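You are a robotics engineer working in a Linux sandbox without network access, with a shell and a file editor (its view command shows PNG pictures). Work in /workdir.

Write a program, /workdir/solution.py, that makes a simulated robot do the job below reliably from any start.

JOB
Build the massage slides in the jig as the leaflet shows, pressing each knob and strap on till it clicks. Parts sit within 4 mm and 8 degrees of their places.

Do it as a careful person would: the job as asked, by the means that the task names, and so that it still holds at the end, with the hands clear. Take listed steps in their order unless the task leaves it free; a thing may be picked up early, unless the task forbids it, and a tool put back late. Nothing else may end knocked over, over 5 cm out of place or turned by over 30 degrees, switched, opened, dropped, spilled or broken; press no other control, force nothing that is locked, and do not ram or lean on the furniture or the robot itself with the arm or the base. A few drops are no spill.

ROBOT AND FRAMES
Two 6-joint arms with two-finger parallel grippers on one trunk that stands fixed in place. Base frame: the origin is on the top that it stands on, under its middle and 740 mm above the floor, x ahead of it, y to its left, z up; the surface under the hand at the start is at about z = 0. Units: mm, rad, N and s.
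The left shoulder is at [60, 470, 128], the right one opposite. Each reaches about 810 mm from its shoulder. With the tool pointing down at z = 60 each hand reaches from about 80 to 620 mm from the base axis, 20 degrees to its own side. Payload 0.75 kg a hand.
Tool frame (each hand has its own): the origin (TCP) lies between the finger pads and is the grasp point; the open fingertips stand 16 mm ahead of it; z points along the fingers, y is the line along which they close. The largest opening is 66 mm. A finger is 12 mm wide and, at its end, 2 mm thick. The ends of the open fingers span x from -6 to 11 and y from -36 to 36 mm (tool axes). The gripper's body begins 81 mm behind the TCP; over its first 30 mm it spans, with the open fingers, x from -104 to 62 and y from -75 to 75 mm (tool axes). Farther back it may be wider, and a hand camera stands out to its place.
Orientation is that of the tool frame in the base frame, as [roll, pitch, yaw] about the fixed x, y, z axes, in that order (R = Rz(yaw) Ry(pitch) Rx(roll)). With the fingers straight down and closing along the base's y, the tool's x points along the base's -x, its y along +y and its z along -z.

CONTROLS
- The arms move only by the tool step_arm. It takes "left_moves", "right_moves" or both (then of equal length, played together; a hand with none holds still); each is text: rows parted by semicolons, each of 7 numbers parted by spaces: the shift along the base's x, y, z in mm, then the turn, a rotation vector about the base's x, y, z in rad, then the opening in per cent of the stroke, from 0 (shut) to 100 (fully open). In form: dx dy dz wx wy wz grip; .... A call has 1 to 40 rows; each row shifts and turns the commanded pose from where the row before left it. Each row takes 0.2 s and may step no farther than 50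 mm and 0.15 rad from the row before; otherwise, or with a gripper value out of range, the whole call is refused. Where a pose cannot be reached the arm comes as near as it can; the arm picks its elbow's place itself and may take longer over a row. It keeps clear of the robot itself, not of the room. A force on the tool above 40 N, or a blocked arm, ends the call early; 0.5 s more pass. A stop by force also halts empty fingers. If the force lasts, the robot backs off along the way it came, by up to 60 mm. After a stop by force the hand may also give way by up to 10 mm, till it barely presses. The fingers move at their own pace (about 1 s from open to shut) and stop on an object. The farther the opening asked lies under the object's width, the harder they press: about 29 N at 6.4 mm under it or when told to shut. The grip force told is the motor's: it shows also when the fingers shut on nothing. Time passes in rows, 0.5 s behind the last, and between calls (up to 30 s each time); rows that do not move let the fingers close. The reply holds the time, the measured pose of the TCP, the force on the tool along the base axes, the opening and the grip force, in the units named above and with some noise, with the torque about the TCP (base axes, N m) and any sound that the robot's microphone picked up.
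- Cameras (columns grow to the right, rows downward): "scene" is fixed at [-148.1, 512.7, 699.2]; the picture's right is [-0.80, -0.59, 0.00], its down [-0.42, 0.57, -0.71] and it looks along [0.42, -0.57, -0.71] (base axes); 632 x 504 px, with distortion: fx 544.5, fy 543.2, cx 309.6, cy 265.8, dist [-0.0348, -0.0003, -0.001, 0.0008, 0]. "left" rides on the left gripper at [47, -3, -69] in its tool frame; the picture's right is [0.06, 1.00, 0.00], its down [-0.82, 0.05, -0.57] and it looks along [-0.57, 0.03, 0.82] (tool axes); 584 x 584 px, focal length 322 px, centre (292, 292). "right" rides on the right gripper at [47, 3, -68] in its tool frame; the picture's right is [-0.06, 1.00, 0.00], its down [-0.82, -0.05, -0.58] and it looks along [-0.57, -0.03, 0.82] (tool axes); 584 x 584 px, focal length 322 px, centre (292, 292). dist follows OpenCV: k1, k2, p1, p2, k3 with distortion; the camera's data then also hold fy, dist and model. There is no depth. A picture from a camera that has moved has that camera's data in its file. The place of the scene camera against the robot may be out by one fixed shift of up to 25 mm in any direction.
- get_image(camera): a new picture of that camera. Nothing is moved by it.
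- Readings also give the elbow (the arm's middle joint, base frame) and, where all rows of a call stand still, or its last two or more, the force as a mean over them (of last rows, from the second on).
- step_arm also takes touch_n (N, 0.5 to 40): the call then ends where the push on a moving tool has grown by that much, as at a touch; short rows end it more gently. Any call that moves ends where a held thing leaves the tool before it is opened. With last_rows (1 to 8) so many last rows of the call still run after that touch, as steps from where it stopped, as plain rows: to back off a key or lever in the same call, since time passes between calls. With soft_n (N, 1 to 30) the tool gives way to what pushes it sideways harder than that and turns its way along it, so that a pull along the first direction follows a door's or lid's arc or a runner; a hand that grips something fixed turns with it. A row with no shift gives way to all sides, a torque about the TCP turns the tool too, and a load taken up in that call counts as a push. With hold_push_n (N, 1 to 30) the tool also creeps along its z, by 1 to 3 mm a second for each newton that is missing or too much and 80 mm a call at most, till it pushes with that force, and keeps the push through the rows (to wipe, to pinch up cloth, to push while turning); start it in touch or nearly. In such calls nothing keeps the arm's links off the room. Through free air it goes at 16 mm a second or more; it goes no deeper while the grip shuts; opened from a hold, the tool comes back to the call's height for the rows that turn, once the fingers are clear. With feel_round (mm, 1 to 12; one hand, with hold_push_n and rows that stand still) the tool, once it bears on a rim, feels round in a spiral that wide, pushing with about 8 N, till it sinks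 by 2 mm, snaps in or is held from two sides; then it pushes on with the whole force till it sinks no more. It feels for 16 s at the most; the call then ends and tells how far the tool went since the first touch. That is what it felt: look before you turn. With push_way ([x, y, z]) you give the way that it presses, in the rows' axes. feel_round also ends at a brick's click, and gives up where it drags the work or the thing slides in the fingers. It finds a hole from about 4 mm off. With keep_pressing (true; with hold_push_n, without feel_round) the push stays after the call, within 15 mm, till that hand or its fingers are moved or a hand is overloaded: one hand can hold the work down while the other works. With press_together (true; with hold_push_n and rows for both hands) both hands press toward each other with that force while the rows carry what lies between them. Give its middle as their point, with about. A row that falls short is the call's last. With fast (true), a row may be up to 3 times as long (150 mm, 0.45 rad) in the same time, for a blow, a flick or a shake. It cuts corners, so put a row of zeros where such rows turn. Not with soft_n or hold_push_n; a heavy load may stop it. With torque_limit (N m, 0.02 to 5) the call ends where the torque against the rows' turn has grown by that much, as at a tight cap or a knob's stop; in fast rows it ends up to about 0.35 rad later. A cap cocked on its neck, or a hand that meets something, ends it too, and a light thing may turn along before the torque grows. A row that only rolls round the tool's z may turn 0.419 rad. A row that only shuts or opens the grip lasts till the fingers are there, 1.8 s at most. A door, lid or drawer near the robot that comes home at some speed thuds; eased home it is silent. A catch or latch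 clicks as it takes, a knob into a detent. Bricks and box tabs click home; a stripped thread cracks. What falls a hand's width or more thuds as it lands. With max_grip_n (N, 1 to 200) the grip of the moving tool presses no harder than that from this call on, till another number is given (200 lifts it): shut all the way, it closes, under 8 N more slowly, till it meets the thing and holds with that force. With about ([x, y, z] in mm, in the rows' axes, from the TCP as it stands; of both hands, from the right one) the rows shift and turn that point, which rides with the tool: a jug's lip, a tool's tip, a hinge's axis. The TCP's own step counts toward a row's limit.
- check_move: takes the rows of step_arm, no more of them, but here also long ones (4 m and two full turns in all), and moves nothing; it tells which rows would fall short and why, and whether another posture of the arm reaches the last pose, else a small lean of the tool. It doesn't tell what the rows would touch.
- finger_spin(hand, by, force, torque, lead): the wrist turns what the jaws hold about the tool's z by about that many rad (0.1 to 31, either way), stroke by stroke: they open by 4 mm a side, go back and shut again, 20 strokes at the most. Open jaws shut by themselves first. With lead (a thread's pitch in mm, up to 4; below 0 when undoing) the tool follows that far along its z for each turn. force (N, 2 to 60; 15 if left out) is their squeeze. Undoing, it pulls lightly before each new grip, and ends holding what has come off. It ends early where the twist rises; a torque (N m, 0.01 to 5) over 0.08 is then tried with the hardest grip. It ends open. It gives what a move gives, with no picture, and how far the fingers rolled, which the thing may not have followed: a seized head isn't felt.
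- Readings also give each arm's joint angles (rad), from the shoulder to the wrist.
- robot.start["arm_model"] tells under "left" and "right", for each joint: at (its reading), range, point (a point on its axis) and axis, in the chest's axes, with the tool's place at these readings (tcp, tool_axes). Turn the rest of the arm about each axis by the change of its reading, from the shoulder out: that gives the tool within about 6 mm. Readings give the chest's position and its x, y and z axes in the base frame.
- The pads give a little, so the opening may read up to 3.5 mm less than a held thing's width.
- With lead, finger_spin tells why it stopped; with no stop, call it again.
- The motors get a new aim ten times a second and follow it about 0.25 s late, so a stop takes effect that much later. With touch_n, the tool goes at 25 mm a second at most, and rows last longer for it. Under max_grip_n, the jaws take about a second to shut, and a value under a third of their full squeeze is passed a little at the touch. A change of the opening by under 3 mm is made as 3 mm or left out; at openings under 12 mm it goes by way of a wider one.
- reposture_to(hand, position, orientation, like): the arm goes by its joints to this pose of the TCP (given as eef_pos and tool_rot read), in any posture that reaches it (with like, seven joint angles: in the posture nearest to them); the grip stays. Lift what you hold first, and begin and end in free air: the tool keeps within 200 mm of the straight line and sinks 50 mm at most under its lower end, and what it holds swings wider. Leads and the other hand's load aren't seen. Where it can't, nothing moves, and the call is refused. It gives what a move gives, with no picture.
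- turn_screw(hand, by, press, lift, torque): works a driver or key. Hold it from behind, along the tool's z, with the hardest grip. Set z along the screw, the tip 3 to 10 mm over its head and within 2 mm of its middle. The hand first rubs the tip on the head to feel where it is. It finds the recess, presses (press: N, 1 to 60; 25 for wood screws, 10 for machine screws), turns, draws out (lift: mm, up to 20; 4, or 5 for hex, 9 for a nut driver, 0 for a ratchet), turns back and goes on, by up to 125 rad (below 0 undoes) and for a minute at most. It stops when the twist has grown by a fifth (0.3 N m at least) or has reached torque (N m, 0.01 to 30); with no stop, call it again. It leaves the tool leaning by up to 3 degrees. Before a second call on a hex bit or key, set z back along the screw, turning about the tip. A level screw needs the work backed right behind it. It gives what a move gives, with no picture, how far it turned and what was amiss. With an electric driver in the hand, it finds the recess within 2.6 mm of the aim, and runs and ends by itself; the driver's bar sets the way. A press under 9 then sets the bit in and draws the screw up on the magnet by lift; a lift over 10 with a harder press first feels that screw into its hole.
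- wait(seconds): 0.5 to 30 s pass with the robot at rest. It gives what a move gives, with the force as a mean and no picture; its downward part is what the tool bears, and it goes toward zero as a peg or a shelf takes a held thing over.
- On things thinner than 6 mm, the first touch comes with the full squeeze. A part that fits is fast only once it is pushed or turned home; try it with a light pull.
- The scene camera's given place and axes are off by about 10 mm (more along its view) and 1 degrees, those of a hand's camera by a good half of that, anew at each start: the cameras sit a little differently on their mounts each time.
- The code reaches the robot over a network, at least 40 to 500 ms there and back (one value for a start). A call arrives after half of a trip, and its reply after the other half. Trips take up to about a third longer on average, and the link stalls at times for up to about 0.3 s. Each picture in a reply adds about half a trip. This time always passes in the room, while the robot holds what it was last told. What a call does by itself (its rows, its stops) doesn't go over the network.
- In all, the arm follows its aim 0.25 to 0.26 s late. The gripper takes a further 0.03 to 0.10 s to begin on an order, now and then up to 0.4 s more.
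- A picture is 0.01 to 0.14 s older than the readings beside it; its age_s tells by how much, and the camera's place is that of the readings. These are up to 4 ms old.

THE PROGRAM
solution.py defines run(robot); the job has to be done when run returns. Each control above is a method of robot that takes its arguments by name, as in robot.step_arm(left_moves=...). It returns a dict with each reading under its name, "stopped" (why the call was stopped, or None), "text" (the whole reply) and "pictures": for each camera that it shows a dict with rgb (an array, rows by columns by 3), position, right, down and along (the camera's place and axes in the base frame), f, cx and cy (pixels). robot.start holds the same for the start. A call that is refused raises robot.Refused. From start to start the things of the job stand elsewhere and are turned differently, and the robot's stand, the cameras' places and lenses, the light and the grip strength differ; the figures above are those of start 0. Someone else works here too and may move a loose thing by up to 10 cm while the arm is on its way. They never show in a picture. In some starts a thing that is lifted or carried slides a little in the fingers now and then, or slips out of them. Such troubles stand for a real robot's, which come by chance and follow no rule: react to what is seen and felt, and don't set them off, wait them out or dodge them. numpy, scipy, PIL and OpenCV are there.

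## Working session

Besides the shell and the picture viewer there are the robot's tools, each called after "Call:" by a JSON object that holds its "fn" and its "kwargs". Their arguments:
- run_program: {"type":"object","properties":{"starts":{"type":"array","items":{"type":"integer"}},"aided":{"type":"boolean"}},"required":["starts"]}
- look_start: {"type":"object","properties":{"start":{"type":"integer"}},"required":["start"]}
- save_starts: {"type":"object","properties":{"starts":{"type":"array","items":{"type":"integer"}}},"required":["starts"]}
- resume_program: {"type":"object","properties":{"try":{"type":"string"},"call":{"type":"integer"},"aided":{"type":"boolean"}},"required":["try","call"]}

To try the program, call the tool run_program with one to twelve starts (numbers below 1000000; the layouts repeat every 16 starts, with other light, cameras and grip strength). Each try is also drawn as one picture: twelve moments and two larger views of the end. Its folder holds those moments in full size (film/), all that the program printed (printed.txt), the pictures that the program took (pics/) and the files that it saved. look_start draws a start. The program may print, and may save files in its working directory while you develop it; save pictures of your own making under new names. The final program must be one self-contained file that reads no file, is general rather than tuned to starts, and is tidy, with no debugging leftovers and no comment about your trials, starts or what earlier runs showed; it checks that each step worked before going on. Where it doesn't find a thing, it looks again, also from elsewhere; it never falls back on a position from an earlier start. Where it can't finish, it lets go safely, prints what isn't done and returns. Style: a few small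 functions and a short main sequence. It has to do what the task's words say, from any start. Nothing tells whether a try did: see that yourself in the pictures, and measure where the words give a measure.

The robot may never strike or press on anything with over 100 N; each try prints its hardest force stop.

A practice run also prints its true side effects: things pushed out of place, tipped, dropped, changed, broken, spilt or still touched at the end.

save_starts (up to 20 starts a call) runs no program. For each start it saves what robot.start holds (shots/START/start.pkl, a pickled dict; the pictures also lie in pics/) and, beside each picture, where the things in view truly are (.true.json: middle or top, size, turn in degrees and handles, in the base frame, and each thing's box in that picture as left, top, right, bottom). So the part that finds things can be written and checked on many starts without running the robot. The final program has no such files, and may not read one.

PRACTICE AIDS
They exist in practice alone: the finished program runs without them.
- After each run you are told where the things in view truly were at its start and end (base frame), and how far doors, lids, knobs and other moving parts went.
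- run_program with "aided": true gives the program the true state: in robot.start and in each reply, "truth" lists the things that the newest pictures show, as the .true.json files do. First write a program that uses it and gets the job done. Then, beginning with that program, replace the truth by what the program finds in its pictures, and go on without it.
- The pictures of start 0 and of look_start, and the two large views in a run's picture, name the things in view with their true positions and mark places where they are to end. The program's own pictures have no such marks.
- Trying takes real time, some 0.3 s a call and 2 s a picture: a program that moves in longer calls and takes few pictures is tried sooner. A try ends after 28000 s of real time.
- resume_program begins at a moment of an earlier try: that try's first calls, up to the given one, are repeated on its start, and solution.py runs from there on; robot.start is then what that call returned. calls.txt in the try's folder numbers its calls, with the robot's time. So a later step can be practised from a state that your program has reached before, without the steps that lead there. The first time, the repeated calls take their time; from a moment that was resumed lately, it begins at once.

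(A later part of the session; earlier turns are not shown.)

```bash
cd /workdir; cat src/work.py src/dbg.py src/dev.py src/cfg.py
```

```text
# ---------------------------------------------------------------- handling a part

PADS = frame((2.5, 0, 11))
SHIFTS = [frame(p) for p in ((0, 0, 0), (5, 0, 0), (-5, 0, 0), (0, 0, 5))]
AIMS = [(0.5, 0), (1.3, 0), (0.5, 1), (0.5, -1), (-0.3, 0)]     # toward the shoulder (a push drags the hand out), and aside
PIVOTS = [PADS @ frame(R=rot(Y, a)) @ inv(PADS) for a in np.arange(-7, 8) * 0.07]


class Errand:
    """One arm takes a part and brings it to its place, or to a stop on the way there."""

    def __init__(self, bench, thing, hop):
        self.bench, self.thing, self.hop = bench, thing, hop
        self.arm, self.kind, self.origin = hop.arm, thing.kind, thing.pose
        self.held, self.measured = None, False      # the part's pose in the tool frame, and whether a picture gave it

    def others(self, but=None, above=0.0):
        """The shapes of the parts that may hide it in a picture: those that reach above a height."""
        return [t.shape for t in self.bench.all(STRAP, *KNOBS.values(), *SOLES.values()) if t is not but and t.at[2] > above]

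    def find_lying(self, shot, shift):
        """Bring the part's pose up to date. Gives the shift and turn from where it was thought to be."""
        shot = shot.without(self.others(self.thing, self.thing.at[2] - 12) + self.bench.backdrop(self.kind))
        found = refit(shot, self.kind, self.thing.pose, shift)
        if not agrees(found, self.kind) or len(self.kind.rests[0].poses) > 1:
            level = self.bench.level_at(self.thing.at, self.thing)
            found = max([found, *spot(shot, self.kind, self.thing.at, 15, level)[:1]], key=likelihood)
        LOG('  lying', self.kind.name, found.share, found.count, gap(self.thing.pose, found.pose), 'truth', near_truth(Thing(self.kind, found.pose)))
        KEEP(shot, 'lying', self.kind, found.pose)
        if found.share < min(0.65, self.kind.least) or found.count < 25:
            self.bench.lose(self.thing)
            raise Trouble('the %s is not where it was' % self.kind.name)
        change, self.thing.pose = gap(self.thing.pose, found.pose), found.pose
        return change

    def find_held(self):
        """Take a picture, and measure in it how the part sits in the fingers, in which it may have slid."""
        def marks(s, T):
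            return [(pts * scale[:3], tangents * scale[:3], *look) for pts, tangents, *look in kind.marks(s, T * scale)]

        def after(slide, rise, reaches):
            found = fit(view, shot.tool @ slide @ self.held, marks, (3, 1.5, rise, sway, sway, sway), reaches, shot.tool[:3, :3])
            inside = kind.solid.mask(view, found.pose * scale) * view.free > 0
            fill = likely[inside].sum() / (inside.sum() + 1)
            return found.share * min(1, fill / 0.9) ** 3 * min(1, found.count / enough), found.pose

        shot, kind, grip, scale = self.arm.look(), self.kind, self.hop.grip, np.ones(4)
        if not self.holds():
            raise Trouble('the %s has slipped out of the fingers' % kind.name)
        if grip.squashes is not None and shot.opening < 0.85 * grip.width:
            scale[grip.squashes] = max(0.47, shot.opening / grip.width)
        view, sway = shot.without(self.bench.backdrop(kind)), kind.sway if grip.final else 0.1
        enough = 22 if kind in KNOBS.values() else 50
        likely = (view.tone('tan') > 0) == kind.name.endswith('sole')
        merit, pose = after(frame(), 0.03, (4, 3, 2)) if self.measured else after(frame(), 2.5, (16, 12, 8, 5, 3, 2))
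        if merit < 0.68 or not grip.final:
            slides = [shift @ pivot for shift, pivot in product(SHIFTS, PIVOTS if sway > 1e-3 else [frame()])]
            other = max((after(slide, 2.5, (20, 16, 12, 8, 5, 3, 2)) for slide in slides), key=lambda f: f[0])
            LOG('  slid?', merit, other[0])
            merit, pose = other if other[0] > merit + 0.1 else (merit, pose)
        LOG('  held', merit, gap(self.held, inv(shot.tool) @ pose), (inv(shot.tool) @ pose)[:3, 3], 'open', self.arm.opening)
        KEEP(view, 'held', kind, pose, squash=(grip.squashes, grip.width))
        if merit > (0.55 if grip.final else 0.8):
            self.held, self.measured = inv(shot.tool) @ pose, True
        elif grip.final:
            raise Trouble('the %s does not sit well in the fingers' % kind.name)
        self.thing.pose = shot.tool @ self.held
        return shot

    def holds(self):
        return self.arm.grip == 0 and self.arm.opening > 0.3 * self.hop.grip.width

    def take(self):
        arm, thing, local = self.arm, self.thing, self.hop.local
        arm.grip = self.hop.grip.opening
        self.bench.go(arm, thing.pose @ local @ BACK, 3)
        change = self.find_lying(arm.look(), 8)
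        if norm(change[:3]) > 15 or norm(change[3:]) > 0.2:
            raise Trouble('the %s has been moved' % self.kind.name)
        arm.move(thing.pose @ local @ frame((0, 0, -22)), 2)
        arm.move(thing.pose @ local, 1.2)
        self.origin, self.held = thing.pose, inv(arm.pose) @ thing.pose
        arm.set_grip(0)
        LOG('  gripped', arm.opening, arm.force, gap(thing.pose @ local, arm.pose))
        if not self.holds():
            raise Trouble('the fingers shut beside the %s' % self.kind.name)
        arm.move(raised(arm.pose, 40), 6)
        self.find_held()

    def carry_over(self, pose, height):
        self.thing.pose = self.arm.pose @ self.held
        self.bench.go(self.arm, raised(pose, height) @ inv(self.held), 2.5, self.thing)

    def height_over(self, pose):
        return (self.arm.pose @ self.held)[2, 3] - pose[2, 3]

    def lower(self, pose, heights):
        """Go down in short steps, each of which makes up for the error of the one before, until the part bears."""
        for height in heights:
            q = self.arm.steer(raised(pose, height) @ inv(self.held), self.held[:3, 3])
            if not self.arm.follow([q], height > self.kind.entry):
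                raise Trouble('the %s was stopped on its way down' % self.kind.name)
            LOG('   down', height, (self.arm.pose @ self.held)[:3, 3] - pose[:3, 3], self.arm.force)
            if self.height_over(pose) > height + 3 and self.arm.force[2] > 7:
                return

    def release(self):
        """Open the fingers and draw back."""
        self.thing.pose = self.arm.pose @ self.held
        self.arm.relax()
        self.arm.set_grip(self.hop.grip.opening)
        with suppress(Trouble):
            self.arm.move(self.arm.pose @ BACK, 8)

    def set_down(self, pose):
        self.carry_over(pose, 35)
        self.find_held()
        self.lower(pose, (20, 14, 10, 6, 3, 0, -3))
        self.release()
        self.find_lying(self.arm.look(), 8)

    def find_base(self, shot, base):
        """Bring the pose of the jig or of a sole in it up to date."""
        def near(T):
            return fit(shot, T, base.kind.marks, [3] * 3 + [0.015] * 3, (12, 8, 5, 3, 2))

        shot = shot.without(self.others(base, base.at[2]))
        found = near(base.pose)
        if found.share < 0.85 and base is not self.bench.jig:
            starts = [frame((x, y, 0)) @ base.home for x, y in product((-4, 0, 4), repeat=2)]
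            found = max([found, *map(near, starts)], key=lambda f: f.share * f.count)
        LOG('  base', found.share, found.count, gap(base.pose, found.pose))
        KEEP(shot, 'base', base.kind, found.pose)
        if agrees(found, base.kind):
            base.pose = found.pose
        elif base is not self.bench.jig:
            raise Trouble('the %s is not seen under the %s' % (base.kind.name, self.kind.name))

    def put_in_place(self, base, seat):
        form = inv(base.pose @ seat) @ self.hop.target
        seat = seat @ min(self.kind.symmetries, key=lambda S: norm(gap(form, S)[3:]))
        self.carry_over(base.pose @ seat, self.kind.hovers[0])
        self.find_base(self.find_held(), base)
        if base is self.bench.jig:
            self.lay_in(base, seat)
        else:
            self.press_on(base, seat)
        self.thing.home = self.thing.pose

    def align(self, base, seat):
        """Hover just over the part's place and measure both in one picture. Gives the part's goal."""
        self.arm.move(raised(base.pose @ seat, self.kind.hovers[1]) @ inv(self.held), 1.5)
        self.find_base(self.find_held(), base)
        return base.pose @ seat

    def lay_in(self, jig, seat):
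        """Lower a sole into its pocket, and see that it lies flat in it."""
        goal = self.align(jig, seat)
        self.lower(goal, (10, 7.5, 4, 0, -3))
        self.release()
        shot, self.thing.pose = self.arm.look(), goal
        self.find_lying(shot, 4)
        seen = fit(shot.without(self.others()), jig.pose, jig_marks, [3] * 3 + [0.015] * 3, (8, 5, 3, 2))
        off = gap(seen.pose @ seat, self.thing.pose)
        LOG('  seated', seen.share, seen.count, off)
        if norm(off[:2]) > 4.5 or off[2] > 2.5 or norm(off[3:]) > 0.035:
            raise Trouble('the %s does not lie flat in its pocket' % self.kind.name)

    def press(self, goal):
        """Lower the part and push it on. False if it only stands on a rim."""
        arm, entry = self.arm, self.kind.entry
        self.lower(goal, (entry + 2.5, entry + 0.5, *np.arange(entry - 2, -1.5, -2.5)))
        for _ in range(10):
            entered = arm.clicked or self.height_over(goal) < entry - 2.5
            if arm.clicked or arm.force[2] > (27 if entered else 10):
                break
            arm.push(6)
            LOG('   push', (arm.pose @ self.held)[:3, 3] - goal[:3, 3], arm.force)
        return entered

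    def press_on(self, sole, seat):
        """Press a knob or strap on till it clicks: at a few aims in turn, and last by feeling for the way in."""
        arm, arm.heard = self.arm, ''
        for inward, aside in AIMS:
            goal = self.align(sole, seat)
            if self.press(frame(rot(Z, arm.q[0]) @ (-inward, aside, 0)) @ goal):
                break
            LOG('   rim', inward, aside)
        for force in (19, 28):
            if not arm.clicked:
                arm.send([], hold=5, hold_push_n=force, feel_round=3, push_way=[0, 0, -1])
                LOG('   felt', force, (arm.pose @ self.held)[:3, 3] - goal[:3, 3], arm.force)
        if not arm.clicked:
            raise Trouble('the %s did not click' % self.kind.name)
        self.release()
        self.thing.pose = goal
        if not arm.clicked:
            self.bench.lose(self.thing)
            raise Trouble('the %s came off again' % self.kind.name)

    def give_up(self, rise):
        """After trouble: lay a part that is still held back where it came from; else open and draw back."""
        if self.arm.grip == 0:
            self.arm.set_grip(0)
            if not self.holds():
                self.release()
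                return self.bench.lose(self.thing)
            if self.arm.adrift:
                self.arm.take_aim()
            self.arm.move(raised(self.arm.pose, rise), 8)
            self.carry_over(self.origin, 35)
            self.lower(self.origin, (20, 15, 10, 6, 3, 0))
            self.release()


# ---------------------------------------------------------------- the job

MOST_MOVES = 16
Step = namedtuple('Step', 'kind base seat')
STEPS = ([Step(kind, JIG, frame((POCKET_X * MIRROR[foot], 0, SOLE_HEIGHT))) for foot, kind in SOLES.items()]
         + [Step(KNOBS[colour], SOLES[foot], frame((x * MIRROR[foot], y, 0)))
            for colour, foot in product(KNOBS, SOLES) for x, y, c in PEGS if c == colour]
         + [Step(STRAP, sole, frame((0, SLOT_Y, 0))) for sole in SOLES.values()])


def choose(bench, steps):
    """The loose part to use for the first step, so that those for the later ones have short ways, too."""
    kind = steps[0].kind
    if len(bench.all(kind)) < kind.count:
        bench.hunt([kind], np.array([place * (1, 1, 0) for k, place in bench.misses if k is kind][-1:]))
    loose = [t for t in bench.all(kind) if t.home is None]
    goals = [bench.all(step.base)[0].pose @ step.seat for step in steps if step.kind is kind]
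    return loose[optimize.linear_sum_assignment([[norm(t.at - T[:3, 3]) ** 2 for t in loose] for T in goals])[1][0]]


def install(bench, steps):
    """Do the first of these steps, in as many moves and attempts as that takes."""
    base, seat, failed = bench.all(steps[0].base)[0], steps[0].seat, []
    for _ in range(MOST_MOVES):
        thing = choose(bench, steps)
        STATE(bench, len(STEPS) - len(steps))
        errand = Errand(bench, thing, bench.plan(thing, base.pose @ seat, failed))
        try:
            errand.take()
            if errand.hop.last:
                return errand.put_in_place(base, seat)
            errand.set_down(errand.hop.target)
        except Trouble as why:
            print('Trying again: %s.' % why)
            LOG('TROUBLE', why)
            failed.append(errand.hop)
            persist(errand.give_up, 20, 40, 10)
    raise Trouble('a %s could not be put in its place' % steps[0].kind.name)


def run(robot):
    bench, steps = Bench(robot), list(STEPS)
    try:
        bench.get_to_know()
        while steps:
            install(bench, steps)
            del steps[0]
        print('Both slides are built.')
    except (Trouble, robot.Refused) as why:
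        print('Stopped: %s. Not in place: %s.' % (why, ', '.join(step.kind.name for step in steps)))
    with suppress(Trouble, robot.Refused):
        bench.leave()


import pickle as _pk, time as _tm, traceback as _tb
np.set_printoptions(suppress=True, linewidth=220, precision=2)
class Logged:
    """dev only: records every call"""
    me = None
    def __init__(self, robot):
        self._r = robot; self.start = robot.start; self.Refused = robot.Refused; self.n = 0; self.truth = robot.start.get('truth'); Logged.me = self; self.last = robot.start
    def dropped(self, k):
        if not DROP or len(k) > 1: return None
        (key, text), = k.items(); side = key.split('_')[0]; rows = text.split(';')
        if len(rows) < 7 or float(rows[0].split()[-1]) > 0 or self.last[side + '_grip_width'] < 2 or self.last[side + '_grip_width'] > 60: return None
        if not hasattr(self, 'dice') or callable(self.dice): self.dice = np.random.default_rng(int(abs(self.start['left_contact_force'][0] * 1e3 + self.start['right_eef_pos'][1] * 1e4)) + int(self.start['pictures']['left']['rgb'].sum()))
        if self.dice.random() > DROP: return None
        cut = self.dice.integers(1, len(rows))
        r = self._r.step_arm(**{key: ';'.join(rows[:cut] + ['0 0 0 0 0 0 0'])})
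        LOG('DROP', r[side + '_eef_pos'], r[side + '_grip_width'])
        wide = min(100, (r[side + '_grip_width'] + 18) / .66)
        r = self._r.step_arm(**{key: ';'.join(['0 0 0 0 0 0 %f' % wide] * 4)})
        r = dict(self._r.step_arm(**{key: ';'.join(['0 0 0 0 0 0 0'] * 4)})); r['stopped'] = 'dropped'; self.n += 2
        return r
    def __getattr__(self, name):
        def call(**k):
            r = self.dropped(k) if name == 'step_arm' else None
            r = r or getattr(self._r, name)(**k); self.n += 1
            if r.get('truth'): self.truth = r['truth']
            if name != 'get_image': self.last = r
            lines = [l[:200] for l in r['text'].split('\n') if l and 'joints allow' not in l and not l.startswith(('left_', 'right_', 'chest', 'clock', 'stops so far'))]
            if name == 'get_image': lines = [l for l in lines if 'heard' in l]
            if lines: LOG('   said:', lines)
            return r
        return call
_log = open('log.txt', 'w'); _t0 = _tm.time(); _kept = open('kept.pkl', 'wb')
def LOG(*a):
    print('[%d %ds]' % (Logged.me.n, _tm.time() - _t0), *[round(float(x), 2) if isinstance(x, (float, np.floating)) else x for x in a], file=_log, flush=True)
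def dump(name, x):
    with open(name, 'wb') as f: _pk.dump(x, f)
def KEEP(shot, tag, kind, pose, **k):
    if shot is None: return
    a = shot.arm
    _pk.dump(dict(jpg=cv2.imencode('.jpg', shot.raw, [1, 97])[1], white=a.white.copy(), q=shot.q.copy(), side=a.side, mount=a.mount.copy(), opening=shot.opening, truth=a.robot.truth, n=a.robot.n, errors=a.errors.copy(), tag=tag, kind=kind.name, pose=pose, free=cv2.imencode('.png', shot.free)[1], **k), _kept); _kept.flush()
def near_truth(thing):
    c = [(np.array(t['centre']) - thing.at, t['tilt']) for t in (Logged.me.truth or []) if thing.kind.name.split()[0] in t['name'] and norm(np.array(t['centre']) - thing.at) < 60]
    return min(c, key=lambda x: norm(x[0])) if c else None
_states = open('states.pkl', 'wb')
def STATE(bench, job):
    _pk.dump(dict(n=Logged.me.n, job=job, arms=[{k: v for k, v in vars(a).items() if k not in ('robot', 'sightings', 'reply')} for a in bench.arms],
                  things=[(t.kind.name, t.pose, t.home) for t in bench.things], working=bench.working and bench.working.side), _states); _states.flush()
def restored(robot):
    import base64, zlib
    d = _pk.loads(zlib.decompress(base64.b64decode(SAVED)))
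    kinds = {k.name: k for k in [*SOLES.values(), *KNOBS.values(), STRAP, JIG, TRAY, LEAFLET]}
    init, Arm.__init__ = Arm.__init__, lambda *a: None
    bench = Bench(robot); Arm.__init__ = init
    for a, v in zip(bench.arms, d['arms']):
        vars(a).update(v); a.robot = robot; a.sightings = []
        a.reply = robot.start; a.adrift = v.get('adrift', False)
    for name, pose, placed in d['things']:
        bench.things.append(Thing(kinds[name], pose)); bench.things[-1].home = placed if not isinstance(placed, bool) else pose if placed else None
    bench.jig = bench.all(JIG)[0]; bench.working = {a.side: a for a in bench.arms}.get(d['working'])
    robot.n += d['n']
    return bench, d['job']
_joints = open('joints.pkl', 'wb')
def JOINTS(arm, reply, aims, rows, options):
    _pk.dump(dict(n=Logged.me.n, side=arm.side, before=arm.q.copy(), aims=np.array(aims), aim=arm.aim.copy(), q=inverse(arm.side, pose_in(reply, arm.side)), rows=rows, force=np.array(reply[arm.side + '_contact_force']), moment=reply[arm.side + '_moment'], opening=reply[arm.side + '_grip_width'], opt=bool(options), sag=arm.sag.copy(), grip=arm.grip), _joints); _joints.flush()


DROP = 0.12
def run(robot):
    robot = Logged(robot)
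    try:
        if SAVED:
            bench, first = restored(robot)
        else:
            bench, first = Bench(robot), 0
            bench.get_to_know()
        for i in range(first, len(STEPS)):
            if i not in SKIP:
                install(bench, STEPS[i:])
                LOG('DONE', i, STEPS[i].kind.name)
        LOG('ALL DONE'); print('all done')
    except Exception as e:
        LOG(_tb.format_exc()); print(repr(e))
    bench.leave()
SKIP = ()
SAVED = None
```

```bash
cd /workdir/tmp; cat lib.py sub.py sim.py t4.py t6.py ds.py; cat l2.sh; ls
```

```text
import sys,pickle,json,glob,time
def LOG(*a): pass
def KEEP(*a,**k): pass
def JOINTS(*a): pass
def near_truth(t): return None
for _p in ('kin','vis','models','arm','kinds','calib','plan','world','work'): exec(open('/workdir/src/%s.py'%_p).read())
np.set_printoptions(suppress=True,linewidth=200,precision=2)
def loadpic(path):
    p=json.load(open(path.replace('.png','.json'))); p['rgb']=cv2.imread(path)[...,::-1].copy(); return p
def save(name,rgb): cv2.imwrite('/workdir/tmp/'+name,np.clip(rgb,0,255).astype(np.uint8)[...,::-1])
def tile(ims,n):
    h=max(i.shape[0] for i in ims); w=max(i.shape[1] for i in ims)
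    ims=[np.pad(i,((0,h-i.shape[0]),(0,w-i.shape[1]),(0,0))) for i in ims]
    ims+= [np.zeros_like(ims[0])]*(-len(ims)%n)
    return np.vstack([np.hstack(ims[i:i+n]) for i in range(0,len(ims),n)])
def fake_arm(d):
    a=Arm.__new__(Arm); a.side=d['side']; a.errors=d['errors'].copy(); a.mount=d['mount']; a.white=d['white']; a.opening=d['opening']; a.sag=np.zeros(6); a.sightings=[]; return a
def unpack(d,arm=None):
    a=arm or fake_arm(d); a.opening=d['opening']
    s=Shot(dict(rgb=d['rgb'],f=322.1,cx=292.,cy=292.),a,d['q']); s.truth=d['truth']; s.n=d['n']; s.side=d['side']; s.d=d
    return s
def survey(n):
    D=pickle.load(open('/workdir/runs/%s_start%d/shots.pkl'%('008' if n<4 else '009',n),'rb'))
    arms={d['side']:fake_arm(d) for d in D}
    return [unpack(d,arms[d['side']]) for d in D],arms
def mosaic(shots,xr=(-50,800),yr=(-900,900),s=0.8,z=5):
    xs=np.arange(xr[1],xr[0],-1/s); ys=np.arange(yr[1],yr[0],-1/s)
    Y,X=np.meshgrid(ys,xs); P=np.stack([X,Y,0*X+z],-1)
    out=np.zeros(X.shape+(3,)); best=np.full(X.shape,1e9)
    for sh in shots:
        uv=sh.pixels(np.eye(4),P); ok=sh.at(sh.free,uv,cv2.BORDER_CONSTANT)>0
        d=np.linalg.norm(P-sh.pose[:3,3],axis=-1); ok&=(d<best)&(apply(inv(sh.pose),P)[...,2]>10)
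        out[ok]=sh.at(sh.rgb,uv)[ok]; best[ok]=d[ok]
    return out.clip(0,255)
def draw(shot,T,marks,im=None,c=(0,255,0),k=1):
    im=cv2.resize(shot.rgb.clip(0,255).astype(np.uint8),None,fx=k,fy=k,interpolation=cv2.INTER_CUBIC) if im is None else im
    for m in marks(shot,T):
        if len(m[0]):
            for u in (shot.pixels(T,m[0])+.5)*k-.5: cv2.circle(im,tuple((u*4).round().astype(int).tolist()),2,c,-1,cv2.LINE_AA,2)
    return im
def crop(im,uv,r):
    u,v=int(uv[0]),int(uv[1]); im=np.pad(im,((r,r),(r,r),(0,0))); u=min(max(u,0),im.shape[1]-2*r); v=min(max(v,0),im.shape[0]-2*r); return im[v:v+2*r,u:u+2*r]
def calibrated(n,verbose=False):
    S,arms=survey(n); best=(0,None); F=[]
    for i,s in enumerate(S):
        sc,T=search([s],JIG_PROBES,(330,0),520,np.radians(np.arange(-120,-59,5)),5)[0]
        if sc>.2:
            f=fit(s,raised(T,10),jig_marks,[15,15,15,.06,.06,.06],(10,10,6,4,3,2)); F.append(f); best=max(best,(sc,i,f.pose))
    for f in F:
        if norm(f.pose[:2,3]-best[2][:2,3])<150: note(f)
    jig=calibrate(arms.values(),best[2])
    for s in S: s.develop()
    return S,arms,jig
def load(run,name='shots.pkl'):
    D=pickle.load(open(glob.glob('/workdir/runs/%s/'%run)[0]+name,'rb')); return [unpack(d) for d in D]
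KINDS={k.name:k for k in [*SOLES.values(),*KNOBS.values(),STRAP,JIG,TRAY]}
def kept(run,test=lambda d:True):
    f=open(glob.glob('/workdir/runs/%s/'%run)[0]+'kept.pkl','rb'); out=[]
    while True:
        try: d=pickle.load(f)
        except Exception: return out
        if test(d):
            d['rgb']=cv2.imdecode(d['jpg'],1); s=unpack(d); s.kind=KINDS[d['kind']]; s.T=d['pose']; s.tag=d['tag']; s.masked=copy(s); s.masked.free=cv2.imdecode(d['free'],0); out.append(s)

def marks_of(s):
    if s.d.get('squash') is None or s.d['squash'][0] is None: return s.kind.marks
    sc=np.ones(4); k=s.d['opening']/s.d['squash'][1]; sc[s.d['squash'][0]]=max(.47,k) if k<.85 else 1
    return lambda shot,T: [(p*sc[:3],t*sc[:3],*l) for p,t,*l in s.kind.marks(shot,T*sc)]
def draw_found(s,T,marks,k=1):
    im=cv2.resize(s.rgb.clip(0,255).astype(np.uint8),None,fx=k,fy=k,interpolation=cv2.INTER_CUBIC)
    for m in marks(s.masked,T):
        if not len(m[0]): continue
        pts,goal,n,ok=find_marks(s.masked,T,*m,2)
        if not len(pts): continue
        uv=s.pixels(T,pts); z=apply(inv(s.pose)@T,pts)[:,2]; good=ok&(abs(((goal-uv)*n).sum(1))<np.maximum(1.2,.7*s.f/z))
        for u,g in zip((uv+.5)*k-.5,good): cv2.circle(im,tuple((u*4).round().astype(int).tolist()),4,(0,255,0) if g else (255,0,255),-1,cv2.LINE_AA,2)
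    return im
def states(run):
    f=open(glob.glob('/workdir/runs/%s/'%run)[0]+'states.pkl','rb'); D=[]
    while True:
        try: D.append(pickle.load(f))
        except Exception: return D
def sub(f,*pairs):
    s=open('/workdir/src/%s.py'%f).read()
    for a,b in pairs:
        assert s.count(a)==1,(f,a,s.count(a))
        s=s.replace(a,b)
    open('/workdir/src/%s.py'%f,'w').write(s)
from lib import *
K={**KINDS,'leaflet':LEAFLET}
def bench_of(run):
    D=states(run)[0]
    b=Bench.__new__(Bench); b.dice=np.random.default_rng(0); b.arms=[]; b.misses=[]
    for v in D['arms']: a=Arm.__new__(Arm); vars(a).update(v); b.arms.append(a)
    b.things=[Thing(K[t[0]],t[1]) for t in D['things']]; b.jig=b.all(JIG)[0]
    return b
RUNS=['018_start0','018_start5']+['020_start%d'%n for n in (13,17,18,19,20,22,23,24,26,27,28,30)]
if __name__=='__main__':
  for run in sys.argv[1:] or RUNS:
    b=bench_of(run); out=[]; t0=time.time()
    for i,st in enumerate(STEPS):
        t=choose(b,STEPS[i:]); goal=b.all(st.base)[0].pose@st.seat; o=[]
        for _ in range(6):
            h=b.plan(t,goal,[])
            if not h: o.append('NONE'); break
            g=[g is h.grip for g in st.kind.grips].index(True)
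            own=min(clearance(P@h.local,hand_balls(h.grip.opening),ROBOT) for P in (t.pose,h.target))
            o.append('%s%d'%(h.arm.side[0],g)+('' if h.last else '@%d,%d,%d'%tuple(h.target[:3,3]))+('!%d'%own if own<10 else '')); t.pose=h.target
            if h.last: break
        t.pose=t.home=goal
        if i<2 or i>17 or len(o)>1 or o[0][1]!='0': out.append('%d:'%i+'>'.join(o))
    print(run,'yj %d'%b.jig.at[1],' '.join(out),'%ds'%(time.time()-t0),flush=True)
from sim import *
def cases():
    for n in (48,49,60,61,53,54):
        run='024_start%d'%n
        L=open('../runs/%s/log.txt'%run).read().split('\n')
        last=max(int(l[1:].split()[0]) for l in L if 'DROP' in l)
        S=kept(run,lambda d:d['tag']=='hunt' and d['n']>last)
        kind=S[0].kind
        D=states(run)[-1]; b=bench_of(run)
        b.things=[Thing(K[t[0]],t[1]) for t in D['things']]
        for t,u in zip(b.things,D['things']): t.home=u[2]
        b.jig=b.all(JIG)[0]
        b.things=[t for t in b.things if not (t.kind is kind and t.home is None and (kind is not STRAP or t.at[1]>b.jig.at[1]))] if n!=53 else [t for t in b.things if not (t.kind is kind and t.at[1]<-400 and t.home is None)]
        tr={48:(320,-43,24),49:(316,6,27),60:(285,-20,32),61:(351,-283,31),53:(477,-215,41),54:(262,62,37)}[n]
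        good=[]
        for s in S:
            uv=s.pixels(np.eye(4),np.array([tr],float))
            if s.sees(uv)[0] and 60<uv[0,0]<520 and 60<uv[0,1]<400 and norm((s.T[:3,3]-tr)[:2])<170: good.append(s)
        yield n,b,kind,np.array(tr,float),good
if __name__=='__main__':
  C=list(cases()); 
  for n,b,kind,tr,S in C:
    print(n,kind.name,len(S),[t.at.round() for t in b.all(kind)])
    for s in S[:8:2]:
        view=s.without([t.shape for t in b.all(kind,LEAFLET)]+b.backdrop(kind)); o=[]
        for rest in kind.rests:
          for level in (0,16):
            probes=[(t,moved(p,z=level),w) for t,p,w in rest.probes]
            o.append(' '.join('%.2f@%d/%d'%(sc,norm((T[:3,3]-tr)[:2]),np.degrees(yaw_of(T))) for sc,T in search([view],probes,s.T[:3,3],170,rest.yaws,kind.cell,2)))
        print('   ',s.n,' | '.join(o))
from t4 import *
from t5 import lik
def propped(shot,kind,T,mode):
    middle=apply(T,np.mean(kind.bounds,0)); size=max(kind.bounds[1])
    x=np.random.default_rng(0).normal(size=(40,6))*((size/12,)*2+(3,)+(9/size,)*2+(.05,))
    x[1::2,5]+=np.pi*(kind is not STRAP)
    starts=frame(middle+x[:,:3],rot(Z,x[:,5])@turn(x[:,3:]*(1,1,0)))@frame(-middle)@T
    out=[]
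    for S in starts:
        if mode==1: S=fit(shot,S,lambda s,P:kind.marks(s,P,True),(10,10,4,.05,.05,.1),(20,14,9,6)).pose
        if mode==2: S=fit(shot,S,lambda s,P:kind.marks(s,P,True)[-1:],(10,10,2,.02,.02,.1),(20,20,14,9,6)).pose
        out.append(fit(shot,S,kind.marks,(10,10,10,.15,.15,.1),(8,6,5,4,3,2) if mode else (16,12,10,8,6,5,4,3,2)))
    best=max(out,key=lik)
    return fit(shot,best.pose,kind.marks,(10,10,10,.15,.15,.1),(8,6,5,4,3,2))
for n,b,kind,tr,S in cases():
    print(n,kind.name)
    for mode in (0,1,2):
      o=[]; t0=time.time()
      for s in S[:12:2]:
        view=s.without([t.shape for t in b.all(kind,LEAFLET)]+b.backdrop(kind)); F=[]
        for rest in kind.rests:
            level=12
            probes=[(t,moved(p,z=level),w) for t,p,w in rest.probes]
            F+=[propped(view,kind,raised(T,level)@rest.poses[0],mode) for sc,T in search([view],probes,s.T[:3,3],170,rest.yaws,kind.cell,2) if sc>.3]
        F.sort(key=lik,reverse=True)
        o+=['%.2f/%d@%d'%(f.share,f.count,norm(Thing(kind,f.pose).at-tr)) for f in F[:1]] or ['-']
      print('   ',mode,'%ds'%(time.time()-t0),' '.join(o))
from lib import *
# dataset of knob pictures with true tilt
D=[]
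for d in sorted(glob.glob('../runs/024_*')+glob.glob('../runs/022_*')+['../runs/023_start38','../runs/023_start46','../runs/023_start32']):
    run=d.split('/')[-1]
    f=open(d+'/kept.pkl','rb')
    while True:
        try: k=pickle.load(f)
        except Exception: break
        if 'knob' not in k['kind'] or not (k['tag']=='lying' or k['tag'].startswith('drop')): continue
        c=[t for t in k['truth'] if k['kind'].split()[0] in t['name']]
        at=apply(k['pose'],(0,0,7))
        if not c: continue
        t=min(c,key=lambda t:norm((t['centre']-at)[:2]))
        if norm((t['centre']-at)[:2])>(16 if k['tag']=='lying' else 90): continue
        if k['tag']!='lying': at=np.array(t['centre'],float)
        k.update(run=run,t=t,at=at); D.append(k)
pickle.dump(D,open('knobs.pkl','wb')); print(len(D),sum(k['t']['tilt']>15 for k in D))
#!/bin/bash
# l2.sh RUN from to [grep-v]
awk -F'[][ ]' -v a=$2 -v b=$3 '$2>=a && $2<=b' ../runs/$1/log.txt | grep -v "${4:-down\|push\|base\|inf inf\|slid?}" | sed 's/np.int64//g; s/array//; s/ [0-9]*s\]/]/; s/  */ /g; s/\. / /g; s/-0 /0 /g' | cut -c1-150
a.png
a.py
a.txt
b.png
b.py
b.txt
ba2.py
ba_fing.py
ba_jig.py
ba_knob.py
ba_sole.py
ba_strap.py
base.py
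bias.py
c.png
c.py
cal.py
ds.py
e1.py
e2.py
e3.py
e4.py
e5.py
e6.py
e7.py
e8.py
ev1.pkl
ev1.py
ev10.py
ev11.py
ev2.py
ev3.py
ev4.py
ev9.py
ins.py
j.py
j2.py
jig_ba2.pkl
jl.py
k.py
kb.py
knobs.pkl
l.sh
l2.sh
left0.png
left1.png
lib.py
m.png
m1.png
mk015.py
plans.py
pr.py
pr2.py
reach.py
resume.py
right0.png
right1.png
scene0.png
scene1.png
sim.py
sole2.pkl
sole_tex.npy
src_old
sub.py
sum.py
t1.py
t2.py
t3.py
t4.py
t5.py
t6.py
t7.py
t_knob.py
t_tray.py
v.py
v10.py
v2.py
v8.py
v9.py
```

```bash
cd /workdir/tmp; cat t3.py; echo ------; cat t5.py; echo -----; cat t7.py; echo -----; cat v2.py; echo ----; cat sum.py; cp -r ../src ../src_024
```

```text
from sim import *
ims=[]
for run in ('023_start32','024_start57','024_start50','024_start62'):
    b=bench_of(run); S=kept(run,lambda d:d['tag']=='hunt' and d['n']<100)
    for t in b.all(TRAY):
        s=min(S,key=lambda s:norm(s.T[:3,3]-t.at))
        xs=np.arange(-140,140,.7); ys=np.arange(-90,90,.7)
        P=np.stack(np.broadcast_arrays(xs[None],ys[:,None],3.),-1)
        im=s.at(s.rgb,s.pixels(t.pose,P)).clip(0,255).astype(np.uint8)
        for x,y,_ in along_loop(box_loop(0,0,(104,56)),6)[0]: cv2.circle(im,(int((x+140)/.7),int((y+90)/.7)),1,(255,0,0),-1)
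        ims.append(im)
save('m.png',tile(ims,4))
F=[]
for d in glob.glob('../runs/023_*'):
    if d[-2:] in('38','44'): continue
    f=open(d+'/joints.pkl','rb')
    while True:
        try: j=pickle.load(f)
        except Exception: break
        T=forward(j['side'],j['q'])
        if (T[2,3]>115 or j['grip']>0 and T[2,3]>45) and not j['opt']: F.append(j['force'])
F=np.array(F); print(len(F),np.percentile(F[:,2],[0,1,50,99,99.9,100]),np.percentile(norm(F),[50,99,100]))
------
from t4 import *
def lik(f): return f.share+max(0,f.count-90)/100+0.05*(f.pose[2,2]>.5)
def propped(shot,kind,T):
    middle=apply(T,np.mean(kind.bounds,0))
    a=10/max(kind.bounds[1])*1.5
    starts=[frame(middle,rot(Z,yaw)@turn(tilt))@frame(-middle)@T for yaw in (0,np.pi) for tilt in ((0,0,0),(a,0,0),(-a,0,0),(0,a,0),(0,-a,0))]
    out=[]
    for S in starts:
        r=fit(shot,S,lambda s,P:kind.marks(s,P,True),(10,10,4,.05,.05,.1),(20,14,9,6))
        out.append(fit(shot,r.pose,kind.marks,(10,10,10,.15,.15,.1),(8,6,5,4,3,2)))
    return max(out,key=lik)
if __name__=='__main__':
 for n,b,kind,tr,S in cases():
    print(n,kind.name)
    for s in S[:12:2]:
        view=s.without([t.shape for t in b.all(kind,LEAFLET)]+b.backdrop(kind)); F=[]; t0=time.time()
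        for rest in kind.rests:
            level=12
            probes=[(t,moved(p,z=level),w) for t,p,w in rest.probes]
            F+=[propped(view,kind,raised(T,level)@rest.poses[0]) for sc,T in search([view],probes,s.T[:3,3],170,rest.yaws,kind.cell,2) if sc>.3]
        F.sort(key=lik,reverse=True)
        print('   ',s.n,'%.0fs'%(time.time()-t0),' | '.join('%.2f/%d %s t%d'%(f.share,f.count,(Thing(kind,f.pose).at-tr).round(),np.degrees(np.arccos(f.pose[2,2]))) for f in F[:3]))
-----
exec(open('/workdir/tmp/lib.py').read())
S=load('011')
ims=[]
for s in S:
    if s.d['tag']=='strap':
        T=frame((482,266,26),rot(Z,np.radians(173))); im=s.rgb.clip(0,255); im=(255*(im/255)**.55).astype(np.uint8)
        ims.append(cv2.resize(crop(im,s.pixels(T,[0,0,0]),130),None,fx=1.6,fy=1.6))
save('a.png',tile(ims,4))
save('b.png',tile([s.rgb[:400] for s in S if s.d['tag']=='knob'][:9],3))
-----
from lib import *
# v2.py run:n[:tag] ...  crops round the part
ims=[]; k=2; r=150
for a in sys.argv[1:]:
    if a[0]=='-': k,r=map(int,a[1:].split(',')); continue
    run,n,*tag=a.split(':'); lo,*hi=map(int,n.split('-')); hi=hi[0] if hi else lo
    for s in kept(run,lambda d:lo<=d['n']<=hi and (d['tag'] in tag if tag else d['tag']!='base')):
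        im=crop(draw_found(s,s.T,marks_of(s),k=k),s.pixels(s.T,(0,0,5))*k,r)
        cv2.putText(im,'%s %d %s'%(run[9:],s.n,s.tag),(5,18),0,0.6,(0,0,255),2); ims.append(im)
save('m.png',tile(ims,min(len(ims),1560//(2*r))))
----
import sys,glob,re
for d in sorted(glob.glob('/workdir/runs/%s_*'%sys.argv[1]),key=lambda p:int(p.split('start')[-1])):
    L=open(d+'/log.txt').read().split('\n'); job=0; ev=[]
    for l in L:
        m=re.match(r'\[(\d+) (\d+)s\]\s*(.*)',l)
        if not m: continue
        n,t,x=m.groups()
        if x.startswith('DONE'): job=int(x.split()[1])+1
        elif x.startswith('TROUBLE'): ev.append('%s/j%d %s'%(n,job,x[12:].replace(' does not sit well in the fingers',' SIT').replace(' is not where it was',' GONE')))
        elif x.startswith('rim'): ev.append('%s rim'%n)
        elif x.startswith('felt'): ev.append('%s/j%d felt'%(n,job))
        elif x.startswith('still clicked False'): ev.append('%s/j%d UNCLICKED'%(n,job))
        elif x.startswith('said'):
            for w in ('pop','thud','out of reach','force on','blocked','left the','crack'):
                if w in x: ev.append('%s/j%d <%s>'%(n,job,w))
    print(d.split('/')[-1],'jobs',job,'calls',n,t+'s','|',' | '.join(ev)[:int(sys.argv[2]) if len(sys.argv)>2 else 700])
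```

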